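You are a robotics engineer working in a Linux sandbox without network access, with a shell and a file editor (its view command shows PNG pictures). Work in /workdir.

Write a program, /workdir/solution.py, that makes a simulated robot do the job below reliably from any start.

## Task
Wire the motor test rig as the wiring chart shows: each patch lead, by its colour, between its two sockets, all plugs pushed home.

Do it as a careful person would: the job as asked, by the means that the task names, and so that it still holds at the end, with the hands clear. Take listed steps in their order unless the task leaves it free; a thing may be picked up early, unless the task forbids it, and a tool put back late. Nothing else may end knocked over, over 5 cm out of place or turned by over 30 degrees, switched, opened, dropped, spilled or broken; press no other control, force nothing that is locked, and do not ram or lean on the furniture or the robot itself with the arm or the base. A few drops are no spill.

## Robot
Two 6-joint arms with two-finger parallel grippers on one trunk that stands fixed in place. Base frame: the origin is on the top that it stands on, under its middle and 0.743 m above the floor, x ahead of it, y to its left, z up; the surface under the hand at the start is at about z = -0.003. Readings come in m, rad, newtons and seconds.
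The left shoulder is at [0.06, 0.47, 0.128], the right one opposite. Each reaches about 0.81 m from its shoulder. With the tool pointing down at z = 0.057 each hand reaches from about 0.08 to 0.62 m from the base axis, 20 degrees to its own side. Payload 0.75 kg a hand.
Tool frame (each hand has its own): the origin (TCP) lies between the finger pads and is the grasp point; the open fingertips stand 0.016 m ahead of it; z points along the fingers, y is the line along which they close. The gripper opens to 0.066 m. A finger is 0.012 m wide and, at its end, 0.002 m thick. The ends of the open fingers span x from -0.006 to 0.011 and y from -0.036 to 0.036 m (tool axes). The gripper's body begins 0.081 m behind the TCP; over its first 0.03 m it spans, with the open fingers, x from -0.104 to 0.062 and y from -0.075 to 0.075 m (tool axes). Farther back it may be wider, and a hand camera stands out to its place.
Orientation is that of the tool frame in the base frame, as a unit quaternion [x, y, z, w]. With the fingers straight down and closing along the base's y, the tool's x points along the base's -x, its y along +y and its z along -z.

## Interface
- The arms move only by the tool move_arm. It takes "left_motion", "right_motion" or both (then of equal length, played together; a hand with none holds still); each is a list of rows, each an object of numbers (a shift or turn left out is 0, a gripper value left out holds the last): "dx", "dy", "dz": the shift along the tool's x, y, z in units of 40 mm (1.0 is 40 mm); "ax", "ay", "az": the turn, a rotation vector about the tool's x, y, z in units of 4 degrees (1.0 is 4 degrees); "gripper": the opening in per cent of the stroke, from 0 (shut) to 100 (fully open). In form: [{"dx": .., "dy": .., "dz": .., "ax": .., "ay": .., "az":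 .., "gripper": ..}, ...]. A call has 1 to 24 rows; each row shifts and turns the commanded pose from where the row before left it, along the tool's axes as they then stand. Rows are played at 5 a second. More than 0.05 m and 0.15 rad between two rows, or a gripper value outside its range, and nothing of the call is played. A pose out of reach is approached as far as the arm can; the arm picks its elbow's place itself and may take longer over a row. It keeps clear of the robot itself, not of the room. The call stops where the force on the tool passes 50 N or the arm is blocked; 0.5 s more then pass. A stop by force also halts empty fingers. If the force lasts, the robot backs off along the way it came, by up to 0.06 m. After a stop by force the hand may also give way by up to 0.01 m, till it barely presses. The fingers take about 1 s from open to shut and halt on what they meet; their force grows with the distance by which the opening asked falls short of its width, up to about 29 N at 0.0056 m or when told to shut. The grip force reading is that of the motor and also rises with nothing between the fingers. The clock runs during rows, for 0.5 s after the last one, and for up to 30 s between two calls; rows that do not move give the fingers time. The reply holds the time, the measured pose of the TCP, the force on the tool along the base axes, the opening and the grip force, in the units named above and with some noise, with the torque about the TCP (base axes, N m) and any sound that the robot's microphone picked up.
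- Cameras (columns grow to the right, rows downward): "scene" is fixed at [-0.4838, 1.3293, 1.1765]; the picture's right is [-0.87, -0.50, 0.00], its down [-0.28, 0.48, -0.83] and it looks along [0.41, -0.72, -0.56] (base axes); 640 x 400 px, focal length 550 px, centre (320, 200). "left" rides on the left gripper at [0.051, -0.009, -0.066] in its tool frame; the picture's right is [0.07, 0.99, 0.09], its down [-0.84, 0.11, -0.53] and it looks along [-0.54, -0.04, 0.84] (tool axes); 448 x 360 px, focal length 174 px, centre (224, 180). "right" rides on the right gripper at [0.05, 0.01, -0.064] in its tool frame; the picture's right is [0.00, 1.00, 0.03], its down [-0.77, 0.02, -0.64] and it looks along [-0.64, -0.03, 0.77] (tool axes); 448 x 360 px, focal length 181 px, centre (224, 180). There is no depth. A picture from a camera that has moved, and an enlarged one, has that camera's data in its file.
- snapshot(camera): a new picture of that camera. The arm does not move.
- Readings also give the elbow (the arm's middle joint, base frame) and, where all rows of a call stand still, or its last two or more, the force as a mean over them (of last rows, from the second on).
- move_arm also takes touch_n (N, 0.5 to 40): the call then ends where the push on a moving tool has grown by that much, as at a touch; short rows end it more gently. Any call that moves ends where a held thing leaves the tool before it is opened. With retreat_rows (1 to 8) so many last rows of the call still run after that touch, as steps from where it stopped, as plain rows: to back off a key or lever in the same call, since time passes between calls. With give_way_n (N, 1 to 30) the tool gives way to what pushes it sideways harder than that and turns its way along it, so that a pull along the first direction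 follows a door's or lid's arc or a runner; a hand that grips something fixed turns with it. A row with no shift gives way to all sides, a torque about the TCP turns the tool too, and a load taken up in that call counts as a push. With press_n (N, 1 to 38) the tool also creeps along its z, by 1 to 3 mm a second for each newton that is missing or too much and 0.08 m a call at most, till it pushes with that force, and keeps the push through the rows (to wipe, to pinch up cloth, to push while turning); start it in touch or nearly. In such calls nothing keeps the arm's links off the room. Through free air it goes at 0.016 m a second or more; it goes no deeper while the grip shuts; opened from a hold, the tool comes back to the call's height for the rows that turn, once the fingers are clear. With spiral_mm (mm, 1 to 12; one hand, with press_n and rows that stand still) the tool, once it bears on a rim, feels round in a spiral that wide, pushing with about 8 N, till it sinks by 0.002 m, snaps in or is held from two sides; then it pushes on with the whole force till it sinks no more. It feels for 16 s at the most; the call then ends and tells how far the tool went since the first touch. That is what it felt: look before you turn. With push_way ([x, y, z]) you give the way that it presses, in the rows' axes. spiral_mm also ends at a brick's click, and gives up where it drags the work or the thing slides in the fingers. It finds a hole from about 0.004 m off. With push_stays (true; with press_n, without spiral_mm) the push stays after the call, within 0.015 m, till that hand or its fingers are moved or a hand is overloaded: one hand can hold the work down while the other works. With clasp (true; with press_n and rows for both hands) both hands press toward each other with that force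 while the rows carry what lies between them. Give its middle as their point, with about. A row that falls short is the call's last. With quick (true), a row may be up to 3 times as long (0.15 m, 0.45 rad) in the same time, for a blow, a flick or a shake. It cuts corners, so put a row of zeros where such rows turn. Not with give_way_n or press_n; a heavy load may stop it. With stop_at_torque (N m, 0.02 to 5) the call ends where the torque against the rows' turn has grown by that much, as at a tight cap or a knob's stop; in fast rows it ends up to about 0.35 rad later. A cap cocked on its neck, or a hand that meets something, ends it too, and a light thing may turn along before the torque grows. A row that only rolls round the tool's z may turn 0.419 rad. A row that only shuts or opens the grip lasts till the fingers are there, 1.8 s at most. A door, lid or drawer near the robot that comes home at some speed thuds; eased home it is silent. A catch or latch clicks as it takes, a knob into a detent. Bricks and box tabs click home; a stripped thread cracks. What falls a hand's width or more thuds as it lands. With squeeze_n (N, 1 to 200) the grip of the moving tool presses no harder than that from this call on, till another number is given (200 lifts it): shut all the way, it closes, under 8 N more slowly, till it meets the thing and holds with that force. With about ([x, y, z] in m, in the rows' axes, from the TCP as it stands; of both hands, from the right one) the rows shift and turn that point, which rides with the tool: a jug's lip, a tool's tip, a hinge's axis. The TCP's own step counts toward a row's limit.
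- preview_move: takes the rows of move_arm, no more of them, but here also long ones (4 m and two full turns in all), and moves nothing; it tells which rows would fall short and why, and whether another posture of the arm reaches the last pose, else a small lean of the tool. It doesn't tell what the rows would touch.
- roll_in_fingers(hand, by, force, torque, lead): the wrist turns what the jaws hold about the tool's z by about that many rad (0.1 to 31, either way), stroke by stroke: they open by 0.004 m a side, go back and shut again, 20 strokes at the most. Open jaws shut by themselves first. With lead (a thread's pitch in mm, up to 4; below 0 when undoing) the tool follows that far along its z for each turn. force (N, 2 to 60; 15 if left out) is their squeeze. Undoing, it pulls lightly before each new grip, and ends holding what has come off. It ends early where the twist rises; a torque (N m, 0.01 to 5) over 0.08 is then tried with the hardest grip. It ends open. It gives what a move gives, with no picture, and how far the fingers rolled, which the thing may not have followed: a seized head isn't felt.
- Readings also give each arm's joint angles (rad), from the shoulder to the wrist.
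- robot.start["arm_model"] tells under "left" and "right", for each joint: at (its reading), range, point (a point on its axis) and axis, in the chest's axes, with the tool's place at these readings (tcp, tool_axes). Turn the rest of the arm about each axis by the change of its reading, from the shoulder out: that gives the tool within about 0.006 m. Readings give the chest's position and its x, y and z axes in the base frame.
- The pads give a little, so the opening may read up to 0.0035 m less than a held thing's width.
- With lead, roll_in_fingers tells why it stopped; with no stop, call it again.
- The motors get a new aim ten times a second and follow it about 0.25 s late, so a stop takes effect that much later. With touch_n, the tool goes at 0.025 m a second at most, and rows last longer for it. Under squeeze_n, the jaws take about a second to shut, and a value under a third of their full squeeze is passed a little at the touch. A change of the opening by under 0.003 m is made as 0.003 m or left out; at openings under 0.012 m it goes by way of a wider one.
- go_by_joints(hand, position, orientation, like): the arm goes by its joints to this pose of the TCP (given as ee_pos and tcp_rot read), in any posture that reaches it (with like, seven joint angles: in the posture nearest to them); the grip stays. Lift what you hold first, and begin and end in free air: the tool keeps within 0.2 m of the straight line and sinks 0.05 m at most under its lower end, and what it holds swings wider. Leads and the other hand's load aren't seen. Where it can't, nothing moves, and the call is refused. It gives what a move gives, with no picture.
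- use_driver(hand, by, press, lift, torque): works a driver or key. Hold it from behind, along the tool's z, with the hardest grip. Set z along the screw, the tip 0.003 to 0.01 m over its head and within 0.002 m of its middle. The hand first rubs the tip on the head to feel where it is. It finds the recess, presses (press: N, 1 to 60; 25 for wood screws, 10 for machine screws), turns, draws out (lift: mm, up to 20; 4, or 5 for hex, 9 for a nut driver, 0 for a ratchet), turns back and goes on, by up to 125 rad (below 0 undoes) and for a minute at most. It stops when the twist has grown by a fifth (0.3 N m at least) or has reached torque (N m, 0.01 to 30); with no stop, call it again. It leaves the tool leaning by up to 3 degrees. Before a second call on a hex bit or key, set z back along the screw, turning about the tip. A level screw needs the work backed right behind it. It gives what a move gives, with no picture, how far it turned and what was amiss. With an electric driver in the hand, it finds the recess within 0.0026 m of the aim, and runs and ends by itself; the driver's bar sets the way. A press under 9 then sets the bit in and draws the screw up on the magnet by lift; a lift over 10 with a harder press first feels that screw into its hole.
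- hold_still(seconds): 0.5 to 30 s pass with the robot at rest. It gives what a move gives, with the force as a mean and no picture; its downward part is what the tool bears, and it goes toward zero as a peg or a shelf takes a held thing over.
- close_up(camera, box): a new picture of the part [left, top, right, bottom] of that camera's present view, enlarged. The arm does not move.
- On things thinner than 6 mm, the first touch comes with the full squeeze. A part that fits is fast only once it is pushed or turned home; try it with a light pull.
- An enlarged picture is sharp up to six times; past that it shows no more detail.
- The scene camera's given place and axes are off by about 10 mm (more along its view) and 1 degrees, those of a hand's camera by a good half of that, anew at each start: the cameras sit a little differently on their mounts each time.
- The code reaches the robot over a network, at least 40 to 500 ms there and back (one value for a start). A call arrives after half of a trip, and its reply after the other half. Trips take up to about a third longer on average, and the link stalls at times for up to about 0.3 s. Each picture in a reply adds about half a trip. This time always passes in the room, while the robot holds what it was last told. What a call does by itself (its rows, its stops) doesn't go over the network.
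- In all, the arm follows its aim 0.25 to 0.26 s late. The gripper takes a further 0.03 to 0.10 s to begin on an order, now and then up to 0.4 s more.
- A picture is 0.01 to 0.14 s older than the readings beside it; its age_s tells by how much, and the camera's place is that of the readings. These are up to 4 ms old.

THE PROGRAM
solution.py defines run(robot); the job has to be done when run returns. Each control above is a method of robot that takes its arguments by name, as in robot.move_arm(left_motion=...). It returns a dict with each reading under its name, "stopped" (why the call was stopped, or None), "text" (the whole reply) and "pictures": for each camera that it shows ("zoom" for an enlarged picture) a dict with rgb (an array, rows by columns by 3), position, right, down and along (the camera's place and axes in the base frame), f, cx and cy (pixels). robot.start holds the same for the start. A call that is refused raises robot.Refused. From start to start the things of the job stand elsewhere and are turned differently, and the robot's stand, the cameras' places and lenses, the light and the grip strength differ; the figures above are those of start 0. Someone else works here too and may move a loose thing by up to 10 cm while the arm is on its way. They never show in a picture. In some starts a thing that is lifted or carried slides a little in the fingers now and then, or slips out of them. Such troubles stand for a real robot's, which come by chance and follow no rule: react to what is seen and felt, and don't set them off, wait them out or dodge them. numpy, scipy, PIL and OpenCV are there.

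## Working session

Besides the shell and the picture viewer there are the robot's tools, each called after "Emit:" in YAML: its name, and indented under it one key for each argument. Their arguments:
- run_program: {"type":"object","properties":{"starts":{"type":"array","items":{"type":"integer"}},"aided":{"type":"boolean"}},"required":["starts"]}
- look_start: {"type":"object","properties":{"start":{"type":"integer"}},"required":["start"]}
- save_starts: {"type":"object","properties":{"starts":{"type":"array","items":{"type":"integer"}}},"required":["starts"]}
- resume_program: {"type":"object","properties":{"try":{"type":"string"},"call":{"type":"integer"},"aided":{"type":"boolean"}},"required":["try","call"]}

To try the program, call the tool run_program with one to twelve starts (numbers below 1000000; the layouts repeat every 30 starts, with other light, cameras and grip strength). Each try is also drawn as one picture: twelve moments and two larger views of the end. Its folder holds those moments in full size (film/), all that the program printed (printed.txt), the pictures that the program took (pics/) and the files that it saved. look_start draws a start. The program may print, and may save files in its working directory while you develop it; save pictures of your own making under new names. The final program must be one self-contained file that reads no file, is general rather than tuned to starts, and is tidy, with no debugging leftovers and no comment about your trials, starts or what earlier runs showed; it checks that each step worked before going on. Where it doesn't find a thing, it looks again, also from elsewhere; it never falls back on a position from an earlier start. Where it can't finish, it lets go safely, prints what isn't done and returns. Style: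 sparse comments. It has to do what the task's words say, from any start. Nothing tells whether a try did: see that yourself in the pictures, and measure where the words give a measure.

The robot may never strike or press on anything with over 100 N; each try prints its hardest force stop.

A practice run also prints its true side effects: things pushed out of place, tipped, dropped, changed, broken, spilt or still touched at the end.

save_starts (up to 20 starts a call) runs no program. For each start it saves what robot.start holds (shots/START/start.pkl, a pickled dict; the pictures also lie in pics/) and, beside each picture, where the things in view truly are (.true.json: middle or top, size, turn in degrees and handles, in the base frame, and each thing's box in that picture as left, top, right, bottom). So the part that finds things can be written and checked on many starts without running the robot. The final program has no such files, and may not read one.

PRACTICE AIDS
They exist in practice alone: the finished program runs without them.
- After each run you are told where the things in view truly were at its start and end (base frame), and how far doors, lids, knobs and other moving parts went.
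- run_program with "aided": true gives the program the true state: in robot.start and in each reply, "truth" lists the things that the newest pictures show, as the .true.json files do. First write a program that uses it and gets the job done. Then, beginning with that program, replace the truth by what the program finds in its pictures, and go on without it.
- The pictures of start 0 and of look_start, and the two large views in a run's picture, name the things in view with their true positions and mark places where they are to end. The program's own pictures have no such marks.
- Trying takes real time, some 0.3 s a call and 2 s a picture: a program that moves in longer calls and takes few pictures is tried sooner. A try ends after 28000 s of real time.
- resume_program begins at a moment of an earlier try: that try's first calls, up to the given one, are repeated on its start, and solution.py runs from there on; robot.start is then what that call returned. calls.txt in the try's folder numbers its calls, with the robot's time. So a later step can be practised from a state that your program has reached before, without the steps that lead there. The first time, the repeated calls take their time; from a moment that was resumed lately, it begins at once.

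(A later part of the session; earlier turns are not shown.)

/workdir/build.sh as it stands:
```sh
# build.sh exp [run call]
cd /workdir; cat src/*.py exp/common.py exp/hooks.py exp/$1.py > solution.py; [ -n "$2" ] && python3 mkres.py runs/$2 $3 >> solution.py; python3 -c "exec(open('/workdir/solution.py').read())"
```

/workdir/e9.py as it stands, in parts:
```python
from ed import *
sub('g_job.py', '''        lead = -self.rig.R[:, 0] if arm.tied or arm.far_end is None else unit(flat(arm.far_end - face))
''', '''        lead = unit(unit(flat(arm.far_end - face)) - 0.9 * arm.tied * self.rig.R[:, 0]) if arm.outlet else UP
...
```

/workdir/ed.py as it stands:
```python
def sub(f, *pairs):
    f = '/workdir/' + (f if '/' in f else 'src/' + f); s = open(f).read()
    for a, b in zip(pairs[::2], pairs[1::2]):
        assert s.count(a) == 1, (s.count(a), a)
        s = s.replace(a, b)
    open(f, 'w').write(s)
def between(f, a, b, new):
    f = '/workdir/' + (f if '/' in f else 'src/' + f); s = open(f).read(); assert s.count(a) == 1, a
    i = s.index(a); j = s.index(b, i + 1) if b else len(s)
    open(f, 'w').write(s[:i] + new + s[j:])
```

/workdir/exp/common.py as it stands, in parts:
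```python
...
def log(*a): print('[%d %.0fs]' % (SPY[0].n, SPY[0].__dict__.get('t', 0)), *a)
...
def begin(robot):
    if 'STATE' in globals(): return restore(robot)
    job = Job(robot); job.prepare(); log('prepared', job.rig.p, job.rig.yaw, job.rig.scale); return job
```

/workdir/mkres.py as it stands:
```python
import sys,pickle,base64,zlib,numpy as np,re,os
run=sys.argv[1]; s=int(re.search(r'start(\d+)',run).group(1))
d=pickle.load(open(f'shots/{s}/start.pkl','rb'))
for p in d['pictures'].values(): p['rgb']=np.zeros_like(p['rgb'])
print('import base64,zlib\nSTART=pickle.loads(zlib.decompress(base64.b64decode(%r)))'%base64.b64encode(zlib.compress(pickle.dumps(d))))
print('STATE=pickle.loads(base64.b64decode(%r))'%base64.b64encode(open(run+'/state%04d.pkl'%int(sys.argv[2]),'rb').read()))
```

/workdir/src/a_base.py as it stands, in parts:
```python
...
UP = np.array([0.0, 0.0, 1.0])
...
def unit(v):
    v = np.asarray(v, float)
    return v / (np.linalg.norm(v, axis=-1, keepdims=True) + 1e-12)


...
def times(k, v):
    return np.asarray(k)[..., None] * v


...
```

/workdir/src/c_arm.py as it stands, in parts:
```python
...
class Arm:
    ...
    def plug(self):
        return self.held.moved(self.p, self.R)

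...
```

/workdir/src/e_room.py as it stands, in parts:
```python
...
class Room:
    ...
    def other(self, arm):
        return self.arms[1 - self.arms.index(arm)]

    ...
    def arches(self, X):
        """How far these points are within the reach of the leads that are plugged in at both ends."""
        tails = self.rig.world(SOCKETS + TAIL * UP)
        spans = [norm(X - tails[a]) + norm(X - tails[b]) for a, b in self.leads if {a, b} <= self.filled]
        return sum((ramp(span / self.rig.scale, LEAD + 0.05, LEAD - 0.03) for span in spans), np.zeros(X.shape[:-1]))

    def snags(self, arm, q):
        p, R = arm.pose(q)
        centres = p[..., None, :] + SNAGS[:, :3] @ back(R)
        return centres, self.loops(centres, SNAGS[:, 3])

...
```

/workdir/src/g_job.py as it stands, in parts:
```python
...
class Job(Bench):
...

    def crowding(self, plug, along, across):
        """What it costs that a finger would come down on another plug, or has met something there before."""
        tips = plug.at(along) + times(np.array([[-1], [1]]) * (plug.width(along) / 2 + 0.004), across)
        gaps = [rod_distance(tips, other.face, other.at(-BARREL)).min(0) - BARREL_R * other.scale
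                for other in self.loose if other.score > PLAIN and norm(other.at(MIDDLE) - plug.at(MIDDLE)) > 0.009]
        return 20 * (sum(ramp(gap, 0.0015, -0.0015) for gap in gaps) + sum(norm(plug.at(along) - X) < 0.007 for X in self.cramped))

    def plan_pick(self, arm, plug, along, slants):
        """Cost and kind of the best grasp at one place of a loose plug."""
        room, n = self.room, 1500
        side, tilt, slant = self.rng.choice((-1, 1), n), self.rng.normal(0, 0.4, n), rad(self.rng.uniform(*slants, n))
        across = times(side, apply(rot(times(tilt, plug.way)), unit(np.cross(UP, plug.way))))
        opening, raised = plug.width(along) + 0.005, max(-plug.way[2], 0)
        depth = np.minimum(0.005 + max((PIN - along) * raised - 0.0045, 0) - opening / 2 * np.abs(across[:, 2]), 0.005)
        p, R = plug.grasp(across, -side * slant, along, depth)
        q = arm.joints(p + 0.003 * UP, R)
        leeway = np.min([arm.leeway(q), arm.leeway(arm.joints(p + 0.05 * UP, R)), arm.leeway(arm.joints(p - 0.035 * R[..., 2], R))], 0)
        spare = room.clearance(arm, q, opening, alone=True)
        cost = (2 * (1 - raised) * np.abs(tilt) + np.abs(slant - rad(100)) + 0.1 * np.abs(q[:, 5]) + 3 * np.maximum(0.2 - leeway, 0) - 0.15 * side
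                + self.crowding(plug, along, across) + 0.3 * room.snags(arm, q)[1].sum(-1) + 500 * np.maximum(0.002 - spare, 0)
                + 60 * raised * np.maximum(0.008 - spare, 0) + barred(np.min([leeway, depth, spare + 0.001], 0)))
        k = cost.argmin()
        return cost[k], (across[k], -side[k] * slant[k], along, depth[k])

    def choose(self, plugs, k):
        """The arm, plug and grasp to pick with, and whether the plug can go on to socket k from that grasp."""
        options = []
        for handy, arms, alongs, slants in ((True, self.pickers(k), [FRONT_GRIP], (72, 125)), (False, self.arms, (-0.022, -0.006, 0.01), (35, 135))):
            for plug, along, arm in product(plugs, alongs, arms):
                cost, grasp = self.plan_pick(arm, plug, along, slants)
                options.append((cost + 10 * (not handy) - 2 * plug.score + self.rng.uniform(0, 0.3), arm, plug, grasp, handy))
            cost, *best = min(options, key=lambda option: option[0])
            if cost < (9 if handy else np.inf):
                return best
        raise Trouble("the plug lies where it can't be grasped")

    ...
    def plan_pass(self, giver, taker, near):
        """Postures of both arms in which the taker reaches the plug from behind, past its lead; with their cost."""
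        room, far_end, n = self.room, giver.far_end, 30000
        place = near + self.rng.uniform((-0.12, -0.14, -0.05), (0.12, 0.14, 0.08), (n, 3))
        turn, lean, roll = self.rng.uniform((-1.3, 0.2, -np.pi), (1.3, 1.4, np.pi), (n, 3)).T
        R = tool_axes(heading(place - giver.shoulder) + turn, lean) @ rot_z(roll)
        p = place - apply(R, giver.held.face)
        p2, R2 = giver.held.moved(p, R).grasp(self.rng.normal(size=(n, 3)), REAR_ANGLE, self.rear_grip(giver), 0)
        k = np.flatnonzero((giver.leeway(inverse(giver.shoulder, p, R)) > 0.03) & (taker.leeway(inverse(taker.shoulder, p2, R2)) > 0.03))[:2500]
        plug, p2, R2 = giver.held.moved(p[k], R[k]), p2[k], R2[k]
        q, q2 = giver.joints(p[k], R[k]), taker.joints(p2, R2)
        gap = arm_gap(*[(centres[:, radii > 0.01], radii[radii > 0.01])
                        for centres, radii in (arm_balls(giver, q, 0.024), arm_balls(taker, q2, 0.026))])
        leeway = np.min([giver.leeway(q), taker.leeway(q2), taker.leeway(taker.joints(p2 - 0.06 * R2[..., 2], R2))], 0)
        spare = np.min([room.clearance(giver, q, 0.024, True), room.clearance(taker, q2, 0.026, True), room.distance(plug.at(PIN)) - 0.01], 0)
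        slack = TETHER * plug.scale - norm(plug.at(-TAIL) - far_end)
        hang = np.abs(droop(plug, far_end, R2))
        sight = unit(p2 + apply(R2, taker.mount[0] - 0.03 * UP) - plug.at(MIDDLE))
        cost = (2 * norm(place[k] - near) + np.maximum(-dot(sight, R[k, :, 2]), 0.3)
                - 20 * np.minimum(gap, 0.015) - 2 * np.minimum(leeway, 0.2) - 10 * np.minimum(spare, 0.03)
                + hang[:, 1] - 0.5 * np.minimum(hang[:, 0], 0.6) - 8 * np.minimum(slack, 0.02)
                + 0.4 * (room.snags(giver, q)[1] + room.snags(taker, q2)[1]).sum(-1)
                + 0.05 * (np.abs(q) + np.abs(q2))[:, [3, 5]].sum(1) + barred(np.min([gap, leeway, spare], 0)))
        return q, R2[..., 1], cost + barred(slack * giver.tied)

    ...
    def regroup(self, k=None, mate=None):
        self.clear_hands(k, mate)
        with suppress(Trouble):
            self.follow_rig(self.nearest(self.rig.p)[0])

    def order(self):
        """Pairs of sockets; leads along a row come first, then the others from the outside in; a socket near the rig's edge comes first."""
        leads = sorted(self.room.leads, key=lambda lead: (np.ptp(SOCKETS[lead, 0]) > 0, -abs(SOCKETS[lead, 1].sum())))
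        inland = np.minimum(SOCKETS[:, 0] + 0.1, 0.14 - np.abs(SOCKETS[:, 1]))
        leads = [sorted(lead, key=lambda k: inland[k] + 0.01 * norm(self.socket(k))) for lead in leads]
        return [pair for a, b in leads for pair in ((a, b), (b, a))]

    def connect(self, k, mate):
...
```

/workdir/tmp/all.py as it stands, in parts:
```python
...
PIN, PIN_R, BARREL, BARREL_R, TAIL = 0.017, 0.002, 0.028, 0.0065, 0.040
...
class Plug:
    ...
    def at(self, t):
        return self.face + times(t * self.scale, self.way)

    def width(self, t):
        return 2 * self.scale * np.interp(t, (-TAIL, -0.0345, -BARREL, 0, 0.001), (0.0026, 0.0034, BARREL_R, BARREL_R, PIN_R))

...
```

Emit:
resume_program:
  try: "053_start73"
  call: 476
  aided: true

```text
start 73: the program ran to its end; ended at 1038 s after 98 calls; force stops 0; side effects: none; picture: runs/058_start73/film.png
truly, at the start (base frame, m): red patch lead middle [0.342, -0.487, -0.003]; red banana plug middle [0.328, -0.398, 0.001], turned -13.0 degrees; red banana plug middle [0.36, -0.387, 0.001], turned 4.0 degrees; yellow patch lead middle [0.131, 0.133, -0.003]; yellow banana plug middle [0.131, 0.032, 0.001], turned 23.0 degrees; yellow banana plug middle [0.238, 0.087, 0.001], turned 61.0 degrees; green patch lead middle [0.434, -0.451, -0.003]; green banana plug middle [0.424, -0.371, 0.001], turned -27.0 degrees; green banana plug middle [0.466, -0.348, 0.001], turned -13.0 degrees; white patch lead middle [0.408, 0.193, -0.002]; white banana plug middle [0.395, 0.097, 0.001], turned 1.0 degrees; white banana plug middle [0.434, 0.099, 0.001], turned 4.0 degrees; blue patch lead middle [0.362, 0.178, -0.002]; blue banana plug middle [0.309, 0.096, 0.001], turned -22.0 degrees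; blue banana plug middle [0.345, 0.083, 0.001], turned -19.0 degrees; black patch lead middle [0.17, -0.243, -0.003]
truly, at the end (base frame, m): red patch lead middle [0.342, -0.487, -0.003]; red banana plug middle [0.328, -0.398, 0.001], turned -13.0 degrees; red banana plug middle [0.36, -0.387, 0.001], turned 4.0 degrees; yellow patch lead middle [0.391, -0.087, 0.071]; yellow banana plug middle [0.38, -0.014, 0.049], turned -36.0 degrees; yellow banana plug middle [0.382, -0.143, 0.049], turned -118.0 degrees; green patch lead middle [0.301, -0.057, 0.09]; green banana plug middle [0.381, -0.057, 0.049], turned -112.0 degrees; green banana plug middle [0.289, -0.015, 0.049], turned 155.0 degrees; white patch lead middle [0.261, -0.11, 0.063]; white banana plug middle [0.291, -0.188, 0.049], turned -37.0 degrees; white banana plug middle [0.29, -0.057, 0.049], turned 46.0 degrees; blue patch lead middle [0.249, -0.168, 0.096]; blue banana plug middle [0.292, -0.23, 0.049], turned 2.0 degrees; blue banana plug middle [0.2, -0.112, 0.007], turned 20.0 degrees; black patch lead middle [0.17, -0.243, -0.003]
```

```bash
cd /workdir && d=$(ls -d runs/* | tail -1); grep . $d/printed.txt | tr -s ' ' | cut -c1-120 | grep -vE 'sight_plug|dip|rose'
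```

```text
[479 874s] PLUG_IN 11 blue
[481 878s] survey [0.314 0.096 0. ] ['blue [0.344 0.083 0. ] [-0.92 -0.39 0. ] 0.64', 'blue [0.346 0.07 0. ] [-0.97 -0.2
[481 878s] pick left blue [0.344 0.083 0. ] [-0.92 -0.39 0. ] 0.64 tilt -35 beta 72 along -0.0040
[484 885s] fit pick blue [0.34 0.084 0.004] [-0.93 -0.37 0.05] 0.65 moved [-3.6 1.3 4. ]
[486 889s] down [-0.8 0.3 0.6]
[487 890s] shut left 0.0092 29.3
[487 890s] TROUBLE the left hand missed the plug ['connect', 'plug_in', 'pick', 'take_hold']
blue lead: the left hand missed the plug
[494 901s] rig [ 0.361 -0.127 0.038] -0.001
[494 901s] PLUG_IN 11 blue
[498 908s] survey [0.343 0.086 0.004] ['blue [0.345 0.07 0. ] [-0.97 -0.24 0.06] 0.61', 'blue [0.343 0.083 0.001] [-0.9 
[498 908s] pick left blue [0.343 0.083 0.001] [-0.9 -0.43 0.04] 0.58 tilt 35 beta -116 along -0.0040
[502 919s] fit pick blue [0.342 0.083 0.001] [-0.91 -0.4 0.03] 0.66 moved [-0.5 0.5 -0.1]
[508 928s] down [-3.4 1.3 2.9]
[513 933s] unsettled [-2.4 -0.4 2.6]
[514 934s] shut left 0.0104 29.7
[519 948s] trailed [ 0.163 -0.037 -0.006] [-0.846 0.401 -0.351]
[520 948s] held meet left face [-0.6 0.3 19.2] beta -116.1 wy 0.031 score 0.76
[520 948s] pass options 1243 cost -0.70 blue [ 0.263 -0.094 0.159] [ 0.99 -0.11 -0.01] 0.76
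[523 961s] held meet left face [-1.3 -0.1 20.5] beta -113.3 wy -0.006 score 0.81
[527 970s] held meet left face [-0.1 -0.7 16.6] beta -120.6 wy -0.012 score 0.84
[531 975s] shut right 0.0106 30.0
[535 978s] held hand_over right face [ 7.9 0.1 28.5] beta 17.2 wy 0.005 score 0.67
[539 990s] over right outlet -1 exit 65 far 123 q5 -0.4
[544 996s] strays 29 0 [-9. -1. 3.]
[548 999s] strays 28 0 [-11. -1. 3.]
[555 1011s] ! None ['heard: snap']
[557 1017s] pushed True [ 0.2 -0.2 -0.1]
[562 1021s] upright 11 2 h -0.3 0.78
[574 1038s] rig [ 0.361 -0.127 0.038] -0.001
[574 1038s] HOME {0, 1, 3, 6, 7, 10, 11}
```

View /workdir/tmp/b.png

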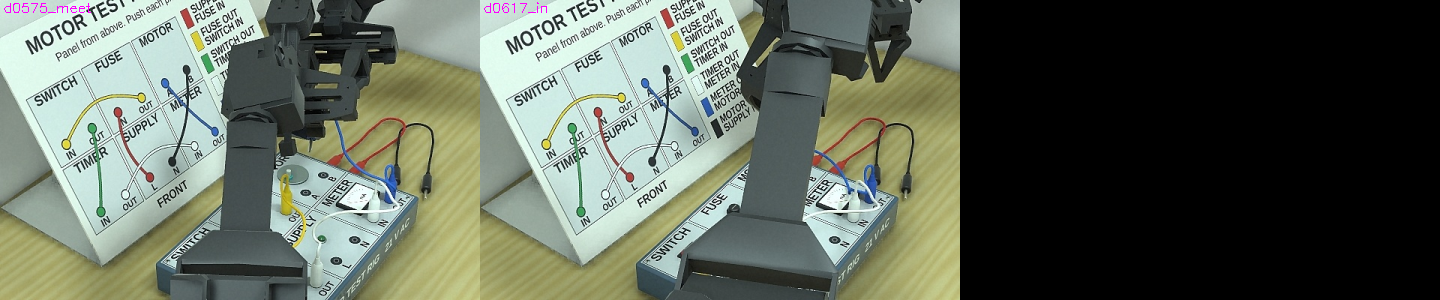

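```bash
cd /workdir && cat > tmp/e.py <<'EOF'
from ed import *
sub('g_job.py', 'def crowding(self, plug, along, across):', 'def crowding(self, plug, along):',
 'times(np.array([[-1], [1]]) * (plug.width(along) / 2 + 0.004), across)', 'times((-1, 1), unit(np.cross(UP, plug.way))) * (plug.width(along) / 2 + 0.004)',
 '.min(0) - BARREL_R * other.scale', '.min() - BARREL_R * other.scale',
 '+ self.crowding(plug, along, across) + 0.3', '+ 0.3',
 '''                options.append((cost + 10 * (not handy) - 2 * plug.score + self.rng.uniform(0, 0.3), arm, plug, grasp, handy))
''', '''                cost += 10 * (not handy) + self.crowding(plug, along) - 2 * plug.score + self.rng.uniform(0, 0.3)
                options.append((cost, arm, plug, grasp, handy))
''',
 '+ 0.4 * (room.snags(giver, q)[1] + room.snags(taker, q2)[1]).sum(-1)\n', '+ 0.4 * (room.snags(giver, q)[1] + room.snags(taker, q2)[1]).sum(-1) + 0.4 * room.arches(plug.at(-TAIL))\n')
EOF
./py tmp/e.py; sh build.sh r1 053_start73 476
```

```text
(no output)
```

Emit:
resume_program:
  try: "053_start73"
  call: 476
  aided: true

```text
start 73: the program ran to its end; ended at 1049 s after 102 calls; force stops 0; side effects: none; picture: runs/059_start73/film.png
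truly, at the start (base frame, m): red patch lead middle [0.342, -0.487, -0.003]; red banana plug middle [0.328, -0.398, 0.001], turned -13.0 degrees; red banana plug middle [0.36, -0.387, 0.001], turned 4.0 degrees; yellow patch lead middle [0.131, 0.133, -0.003]; yellow banana plug middle [0.131, 0.032, 0.001], turned 23.0 degrees; yellow banana plug middle [0.238, 0.087, 0.001], turned 61.0 degrees; green patch lead middle [0.434, -0.451, -0.003]; green banana plug middle [0.424, -0.371, 0.001], turned -27.0 degrees; green banana plug middle [0.466, -0.348, 0.001], turned -13.0 degrees; white patch lead middle [0.408, 0.193, -0.002]; white banana plug middle [0.395, 0.097, 0.001], turned 1.0 degrees; white banana plug middle [0.434, 0.099, 0.001], turned 4.0 degrees; blue patch lead middle [0.362, 0.178, -0.002]; blue banana plug middle [0.309, 0.096, 0.001], turned -22.0 degrees; blue banana plug middle [0.345, 0.083, 0.001], turned -19.0 degrees; black patch lead middle [0.17, -0.243, -0.003]
truly, at the end (base frame, m): red patch lead middle [0.342, -0.487, -0.003]; red banana plug middle [0.328, -0.398, 0.001], turned -13.0 degrees; red banana plug middle [0.36, -0.387, 0.001], turned 4.0 degrees; yellow patch lead middle [0.391, -0.087, 0.071]; yellow banana plug middle [0.38, -0.014, 0.049], turned -36.0 degrees; yellow banana plug middle [0.382, -0.143, 0.049], turned -118.0 degrees; green patch lead middle [0.301, -0.057, 0.09]; green banana plug middle [0.381, -0.057, 0.049], turned -112.0 degrees; green banana plug middle [0.289, -0.015, 0.049], turned 155.0 degrees; white patch lead middle [0.258, -0.111, 0.066]; white banana plug middle [0.291, -0.188, 0.049], turned -36.0 degrees; white banana plug middle [0.29, -0.058, 0.049], turned 46.0 degrees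; blue patch lead middle [0.26, -0.165, 0.033]; blue banana plug middle [0.291, -0.23, 0.049], turned 133.0 degrees; blue banana plug middle [0.24, -0.029, 0.001], turned -177.0 degrees; black patch lead middle [0.17, -0.243, -0.003]
```

```bash
cd /workdir && d=$(ls -d runs/* | tail -1); grep . $d/printed.txt | tr -s ' ' | cut -c1-120 | grep -vE 'sight_plug|dip|rose|strays|over|meet'; sh build.sh r1 053_start78 524
```

```text
[479 874s] PLUG_IN 11 blue
[481 878s] survey [0.314 0.096 0. ] ['blue [0.343 0.083 0.001] [-0.92 -0.4 0.01] 0.63', 'blue [0.346 0.07 0.001] [-0.97 
[481 878s] pick left blue [0.343 0.083 0.001] [-0.92 -0.4 0.01] 0.63 tilt 15 beta -100 along 0.0100
[485 890s] fit pick blue [0.342 0.083 0.002] [-0.92 -0.4 -0. ] 0.65 moved [-0.8 0.3 1.3]
[488 895s] down [-0.8 1. 1.5]
[492 899s] shut left 0.0024 29.7
[497 912s] trailed [ 0.163 -0.037 -0.006] [-0.96 -0.119 0.253]
[500 918s] laid [ 0.193 -0.019 -0.006]
[500 918s] PLUG_IN 11 blue
[504 926s] survey [ 0.192 -0.016 0. ] ['blue [ 0.181 -0.011 0. ] [-0.64 -0.77 0.03] 0.75', 'blue [ 0.163 -0.038 0.001] [
[504 926s] pick left blue [ 0.181 -0.011 0. ] [-0.64 -0.77 0.03] 0.75 tilt 2 beta -107 along -0.0040
[509 938s] fit pick blue [ 0.18 -0.011 0. ] [-0.65 -0.76 0.01] 0.74 moved [-1. 0.3 -0.2]
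[512 944s] down [-0.3 -0.6 2.4]
[517 949s] unsettled [-0. 0.2 1.7]
[518 950s] shut left 0.0108 29.7
[523 961s] trailed [ 0.171 -0.04 -0.006] [-0.81 -0.408 0.421]
[524 961s] pass options 1188 cost -0.59 blue [ 0.202 -0.046 0.16 ] [-0.72 0.11 -0.69] 0.83
[534 979s] shut right 0.0106 29.8
[559 1021s] ! None ['heard: snap']
[561 1027s] pushed True [-0.4 -0.3 0.4]
[566 1031s] upright 11 2 h 0.5 0.76
[578 1048s] rig [ 0.361 -0.127 0.038] -0.001
[578 1048s] HOME {0, 1, 3, 6, 7, 10, 11}
```

```bash
cd /workdir && cat > exp/r2.py <<'EOF'
def main(robot):
    job = begin(robot); k, mate = [pair for pair in job.order() if pair[0] not in job.home][0]; job.mended[k] -= 1
    job.connect(k, mate); job.regroup(); log('HOME', job.home)
EOF
sh build.sh r2 053_start78 524
```

```text
(no output)
```

Emit:
resume_program:
  try: "053_start78"
  call: 524
  aided: true

```text
start 78: the program ran to its end; ended at 1012 s after 85 calls; force stops 0; side effects: none; picture: runs/060_start78/film.png
truly, at the start (base frame, m): red patch lead middle [0.324, -0.413, -0.007]; red banana plug middle [0.289, -0.302, -0.003], turned 13.0 degrees; red banana plug middle [0.353, -0.337, -0.003], turned 19.0 degrees; yellow patch lead middle [0.173, 0.218, -0.007]; yellow banana plug middle [0.115, 0.136, -0.003], turned -26.0 degrees; yellow banana plug middle [0.17, 0.119, -0.003], turned 1.0 degrees; green patch lead middle [0.355, -0.376, -0.006]; green banana plug middle [0.349, -0.287, -0.003], turned -29.0 degrees; green banana plug middle [0.414, -0.281, -0.003], turned -21.0 degrees; white patch lead middle [0.428, 0.224, -0.007]; white banana plug middle [0.385, 0.127, -0.003], turned -12.0 degrees; white banana plug middle [0.425, 0.133, -0.003], turned -26.0 degrees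; blue patch lead middle [0.367, 0.194, -0.006]; black patch lead middle [0.195, -0.312, -0.007]; black banana plug middle [0.12, -0.284, -0.003], turned 20.0 degrees; black banana plug middle [0.186, -0.181, -0.003], turned 24.0 degrees
truly, at the end (base frame, m): red patch lead middle [0.321, -0.413, -0.007]; red banana plug middle [0.29, -0.305, -0.003], turned 12.0 degrees; red banana plug middle [0.356, -0.331, -0.003], turned 8.0 degrees; yellow patch lead middle [0.33, -0.033, 0.081]; yellow banana plug middle [0.361, -0.118, 0.049], turned -26.0 degrees; yellow banana plug middle [0.374, 0.022, 0.049], turned 6.0 degrees; green patch lead middle [0.34, -0.017, 0.074]; green banana plug middle [0.275, 0.031, 0.049], turned 88.0 degrees; green banana plug middle [0.37, -0.024, 0.049], turned -152.0 degrees; white patch lead middle [0.296, -0.103, 0.111]; white banana plug middle [0.257, -0.156, 0.049], turned -107.0 degrees; white banana plug middle [0.271, -0.015, 0.049], turned 41.0 degrees; blue patch lead middle [0.367, 0.194, -0.006]; blue banana plug middle [0.334, 0.105, -0.003], turned -17.0 degrees; blue banana plug middle [0.293, 0.144, -0.003], turned -43.0 degrees; black patch lead middle [0.195, -0.312, -0.007]
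```

```bash
cd /workdir && d=$(ls -d runs/* | tail -1); grep . $d/printed.txt | tr -s ' ' | cut -c1-100 | grep -vE 'sight_plug|dip|rose|meet' | tr '\n' '|'; sh build.sh r2 053_start70 815
```

```text
[529 879s] rig [ 0.333 -0.09 0.036] -0.086|[531 882s] upright 1 1 h 2.9 0.65|[533 884s] upright 1 1 h 4.6 0.67|[535 886s] upright 1 1 h 2.9 0.68|[535 886s] REPLUG 1|[541 900s] shut left 0.0121 27.6|[545 915s] holding [ 0.059 -0.028 0.001] [0.022 0.068 0. ] [ 2.2 -0.1 30.1]|[548 917s] ! None ['heard: pop']|[549 921s] pushed True [-1.3 0.6 29.7]|[558 941s] over left outlet -1 exit -128 far 150 q5 1.3|[564 946s] SWEEP [0.543 0.84 0. ]|[571 958s] SWEEP [-0.999 0.045 0. ]|[577 968s] SWEEP [ 0.465 -0.885 0. ]|[592 988s] ! None ['heard: snap']|[594 993s] pushed True [-0.3 0.2 -0. ]|[600 997s] upright 1 2 h -1.2 0.73|[609 1012s] rig [ 0.333 -0.09 0.036] -0.086|[609 1012s] HOME {0, 1, 3, 6, 7, 10}|
```

Emit:
resume_program:
  try: "053_start70"
  call: 815
  aided: true

```text
start 70: the program ran to its end; ended at 2214 s after 467 calls; force stops 0; side effects: none; picture: runs/061_start70/film.png
truly, at the start (base frame, m): red patch lead middle [0.355, -0.418, 0.002]; red banana plug middle [0.346, -0.323, 0.004], turned -5.0 degrees; red banana plug middle [0.383, -0.318, 0.004], turned -6.0 degrees; yellow patch lead middle [0.12, 0.09, 0.001]; yellow banana plug middle [0.109, -0.014, 0.004], turned 23.0 degrees; yellow banana plug middle [0.226, 0.049, 0.004], turned 79.0 degrees; green patch lead middle [0.463, -0.421, 0.001]; green banana plug middle [0.399, -0.354, 0.004], turned 18.0 degrees; green banana plug middle [0.454, -0.31, 0.004], turned 16.0 degrees; white patch lead middle [0.533, 0.198, 0.001]; white banana plug middle [0.462, 0.126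, 0.004], turned -33.0 degrees; white banana plug middle [0.497, 0.104, 0.004], turned -33.0 degrees; blue patch lead middle [0.412, 0.185, 0.001]; blue banana plug middle [0.35, 0.105, 0.004], turned -26.0 degrees; blue banana plug middle [0.388, 0.087, 0.004], turned -26.0 degrees; black patch lead middle [0.298, -0.436, 0.002]
truly, at the end (base frame, m): red patch lead middle [0.329, -0.448, 0.001]; red banana plug middle [0.378, -0.369, 0.004], turned -44.0 degrees; red banana plug middle [0.397, -0.369, 0.004], turned -34.0 degrees; yellow patch lead middle [0.304, -0.055, 0.094]; yellow banana plug middle [0.3, -0.15, 0.058], turned -64.0 degrees; yellow banana plug middle [0.364, -0.022, 0.058], turned -97.0 degrees; green patch lead middle [0.324, 0.019, 0.12]; green banana plug middle [0.343, -0.064, 0.058], turned -100.0 degrees; green banana plug middle [0.274, 0.024, 0.058], turned 98.0 degrees; white patch lead middle [0.182, -0.072, 0.115]; white banana plug middle [0.253, -0.018, 0.058], turned 62.0 degrees; white banana plug middle [0.187, -0.147, 0.058], turned 111.0 degrees; blue patch lead middle [0.138, -0.15, 0.029]; blue banana plug middle [0.166, -0.189, 0.058], turned -115.0 degrees; blue banana plug middle [0.073, -0.157, 0.004], turned 167.0 degrees; black patch lead middle [0.28, -0.476, 0.001]
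```

```bash
cd /workdir && d=$(ls -d runs/* | tail -1); grep . $d/printed.txt | tr -s ' ' | cut -c1-100 | grep -vE 'sight_plug|dip|rose|meet' | tr '\n' '|'
```

```text
[820 1403s] rig [ 0.294 -0.118 0.046] -0.459|[822 1407s] upright 4 1 h 2.5 0.83|[824 1413s] upright 4 1 h 2.4 0.83|[827 1420s] upright 4 1 h 2.5 0.81|[827 1420s] REPLUG 4|[831 1429s] shut right 0.0119 30.7|[834 1440s] holding [-0.061 -0.002 0.001] [ 0.022 -0.068 0. ] [ 1.2 -3.4 28.1]|[839 1448s] ! None ['heard: pop']|[840 1451s] pushed True [-2.7 -0.9 21.8]|[849 1468s] over right outlet -1 exit 172 far 179 q5 -2.3|[854 1473s] strays 359 245 [ 1. 4. 23.]|[854 1473s] SWEEP [ 0.908 0.419 -0. ]|[866 1487s] strays 80 5 [ 2. -2. 12.]|[879 1510s] pushed False [-0.6 0.4 -5.6]|[896 1539s] rig [ 0.294 -0.118 0.046] -0.459|[898 1543s] upright 4 1 h 2.8 0.8|[901 1550s] upright 4 1 h 2.2 0.85|[904 1557s] upright 4 1 h 2.3 0.83|[904 1557s] RESEAT 4|[911 1567s] shut right 0.0076 31.2|[916 1577s] ! None ['heard: snap']|[918 1583s] pushed True [-0.6 0.6 0.7]|[923 1587s] upright 4 2 h 2.7 0.74|[936 1606s] rig [ 0.294 -0.118 0.046] -0.459|[938 1609s] upright 4 1 h 2.3 0.87|[940 1615s] upright 4 1 h 1.6 0.82|[943 1622s] upright 4 1 h 2.1 0.85|[943 1622s] REPLUG 4|[949 1632s] shut right 0.0123 30.9|[953 1645s] holding [-0.062 0.002 0.003] [ 0.022 -0.068 0. ] [ 1.2 -5.8 30.6]|[958 1653s] ! None ['heard: pop']|[959 1656s] pushed True [-2.9 -1.1 26.5]|[968 1674s] over right outlet -1 exit 177 far 179 q5 -2.4|[973 1679s] strays 180 15 [ 4. 6. 24.]|[973 1679s] SWEEP [ 0.866 -0.5 -0. ]|[981 1690s] strays 21 0 [-2. -5. 18.]|[992 1714s] pushed False [12.5 -2.2 -8.4]|[1009 1741s] rig [ 0.294 -0.118 0.046] -0.459|[1011 1746s] upright 4 1 None None|[1014 1754s] upright 4 1 None None|[1017 1761s] upright 4 1 None None|[1017 1761s] RESEAT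 4|[1021 1768s] shut right 0.0 24.0|[1021 1768s] TROUBLE the right hand missed the plug ['mend', 'reseat', 'regrip', 'take_hold']|blue lead: the right hand missed the plug|[1032 1782s] rig [ 0.294 -0.118 0.046] -0.459|[1032 1782s] PLUG_IN 4 blue|[1034 1785s] survey [ 0.444 -0.256 -0.002] ['red [ 0.383 -0.368 0.005] [0.7 0.71 0. ] 0.71', 'red [ |[1036 1790s] survey [ 0.144 -0.256 -0.002] []|[1040 1797s] survey [ 0.144 0.174 -0.002] []|[1042 1802s] survey [ 0.444 0.034 -0.002] []|[1044 1806s] survey [ 0.144 0.034 -0.002] []|[1048 1814s] survey [ 0.444 -0.116 -0.002] []|[1050 1819s] survey [ 0.144 -0.116 -0.002] []|[1052 1825s] survey [ 0.444 -0.386 -0.002] ['red [ 0.401 -0.368 0.005] [ 0.54 0.84 -0.05] 0.77', 're|[1054 1831s] survey [ 0.294 -0.386 -0.002] ['red [ 0.383 -0.367 0.005] [ 0.7 0.72 -0. ] 0.74', 'red |[1056 1837s] survey [ 0.144 -0.386 -0.002] []|[1058 1842s] survey [ 0.294 -0.256 0.046] ['red [ 0.383 -0.368 0.005] [ 0.7 0.71 -0. ] 0.72', 'red [|[1062 1850s] survey [0.294 0.034 0.046] []|[1066 1857s] survey [ 0.294 -0.116 0.046] []|[1066 1857s] TROUBLE no loose blue plug was found ['main', 'connect', 'plug_in', 'find']|blue lead: no loose blue plug was found|[1071 1866s] rig [ 0.294 -0.118 0.046] -0.459|[1071 1866s] PLUG_IN 4 blue|[1073 1870s] survey [ 0.435 -0.217 -0.002] []|[1075 1876s] survey [ 0.135 -0.217 -0.002] []|[1079 1884s] survey [ 0.285 0.073 -0.002] []|[1081 1890s] survey [ 0.135 0.073 -0.002] []|[1085 1901s] survey [ 0.435 -0.077 -0.002] []|[1087 1906s] survey [ 0.135 -0.077 -0.002] []|[1089 1912s] survey [ 0.435 -0.347 -0.002] ['red [ 0.382 -0.368 0.005] [ 0.69 0.72 -0. ] 0.75', 'red|[1091 1916s] survey [ 0.285 -0.347 -0.002] ['red [ 0.383 -0.367 0.005] [ 0.7 0.71 -0.03] 0.67', 'red|[1093 1923s] survey [ 0.135 -0.347 -0.002] []|[1095 1927s] survey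 [ 0.285 -0.217 0.046] []|[1097 1931s] survey [ 0.285 -0.077 0.046] ['blue [ 0.283 -0.158 0.052] [ 0.2 -0.98 -0.01] 0.58']|[1097 1931s] pick right blue [ 0.283 -0.158 0.052] [ 0.2 -0.98 -0.01] 0.58 tilt -1 beta -107 along 0|[1100 1940s] fit pick blue [ 0.284 -0.157 0.052] [ 0.2 -0.98 -0.03] 0.47 moved [ 1.7 1. -0.7]|[1100 1940s] TROUBLE the plug isn't where it was ['connect', 'plug_in', 'pick', 'approach']|blue lead: the plug isn't where it was|[1111 1958s] rig [ 0.294 -0.118 0.046] -0.459|[1111 1958s] PLUG_IN 4 blue|[1113 1961s] survey [ 0.282 -0.155 0.052] []|[1115 1965s] survey [ 0.291 -0.114 0.046] ['blue [ 0.287 -0.151 0.053] [ 0.28 -0.96 0.01] 0.49']|[1117 1970s] survey [ 0.291 -0.254 0.046] ['red [ 0.382 -0.368 0.005] [ 0.71 0.7 -0.05] 0.71', 'blac|[1117 1970s] pick right blue [ 0.287 -0.151 0.053] [ 0.28 -0.96 0.01] 0.49 tilt -1 beta -107 along 0|[1120 1978s] fit pick blue [ 0.287 -0.152 0.053] [ 0.26 -0.96 0.01] 0.60 moved [-0.8 -1.5 0.4]|[1122 1982s] down [ 0.9 -0.4 1.3]|[1124 1984s] shut right 0.0 23.9|[1124 1984s] TROUBLE the right hand missed the plug ['connect', 'plug_in', 'pick', 'take_hold']|blue lead: the right hand missed the plug|[1135 2001s] rig [ 0.294 -0.118 0.046] -0.459|[1135 2001s] PLUG_IN 4 blue|[1137 2003s] survey [ 0.286 -0.149 0.053] ['blue [ 0.278 -0.135 0.053] [ 0.54 -0.84 -0. ] 0.61']|[1137 2003s] pick right blue [ 0.278 -0.135 0.053] [ 0.54 -0.84 -0. ] 0.61 tilt 2 beta -98 along -0.|[1140 2009s] fit pick blue [ 0.277 -0.136 0.055] [ 0.51 -0.85 0.1 ] 0.67 moved [-1. -0.5 3.6]|[1142 2014s] down [ 0.8 -0.1 1.8]|[1145 2016s] shut right 0.0126 31.4|[1149 2026s] laid [ 0.137 0.009 -0.002]|[1149 2026s] REPLUG fetch 11|[1155 2038s] shut right 0.0127 31.3|[1159 2054s] holding [-0.071 0.019 0.002] [-0.073 -0.112 0. ] [ 0.2 0.5 27.9]|[1164 2061s] !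 None ['heard: pop']|[1165 2064s] pushed True [-1.6 -2.2 23.1]|[1177 2091s] trailed [ 0.131 0.006 -0.002] [ 0.007 0.5 -0.866]|[1179 2094s] reg right [ 0.9 -2.5 -0.1]|[1183 2099s] reg right [ 1.1 -2.6 -0.1]|[1184 2099s] reg left [ 1.3 -2. 0.3]|[1184 2099s] strays 401 180 [-6. 6. 12.]|[1184 2099s] SWEEP [-0.959 -0.285 0. ]|[1195 2112s] reg right [ 0.8 -2.3 0. ]|[1196 2112s] reg left [ 1.3 -2.1 0.3]|[1196 2112s] strays 150 38 [-5. 7. 9.]|[1196 2112s] SWEEP [ 0.41 0.912 -0. ]|[1208 2126s] reg right [ 1. -2.2 0. ]|[1209 2126s] reg left [ 1.4 -2.2 0.2]|[1209 2126s] strays 34 0 [-2. 9. 13.]|[1219 2138s] reg right [ 1.1 -2.5 0. ]|[1220 2138s] reg left [ 1.4 -2.1 0.3]|[1220 2138s] strays 126 28 [-4. 7. 9.]|[1220 2138s] SWEEP [ 0.294 0.956 -0. ]|[1230 2149s] reg right [ 0.8 -2.4 -0.2]|[1231 2149s] reg left [ 1.4 -2.1 0.3]|[1231 2149s] strays 12 0 [10. 4. 15.]|[1239 2159s] reg right [ 0.9 -2.5 0.1]|[1240 2159s] reg left [ 1.3 -2.1 0.3]|[1240 2159s] strays 121 25 [-4. 7. 8.]|[1240 2159s] SWEEP [ 0.349 0.937 -0. ]|[1251 2171s] reg right [ 1. -2.3 -0. ]|[1252 2171s] reg left [ 1.3 -2.1 0.3]|[1252 2171s] strays 45 1 [ 1. 8. 14.]|[1263 2186s] ! None ['heard: snap']|[1265 2192s] pushed True [-0.4 1. 0.2]|[1270 2196s] reg right [ 0.5 -2.4 -0. ]|[1271 2196s] reg left [ 1.3 -2. 0.4]|[1271 2196s] upright 11 2 h -0.6 0.69|[1278 2207s] reg left [ 1.3 -2.2 0.3]|[1282 2214s] rig [ 0.294 -0.118 0.046] -0.459|[1282 2214s] HOME {0, 1, 3, 6, 7, 10, 11}|
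```

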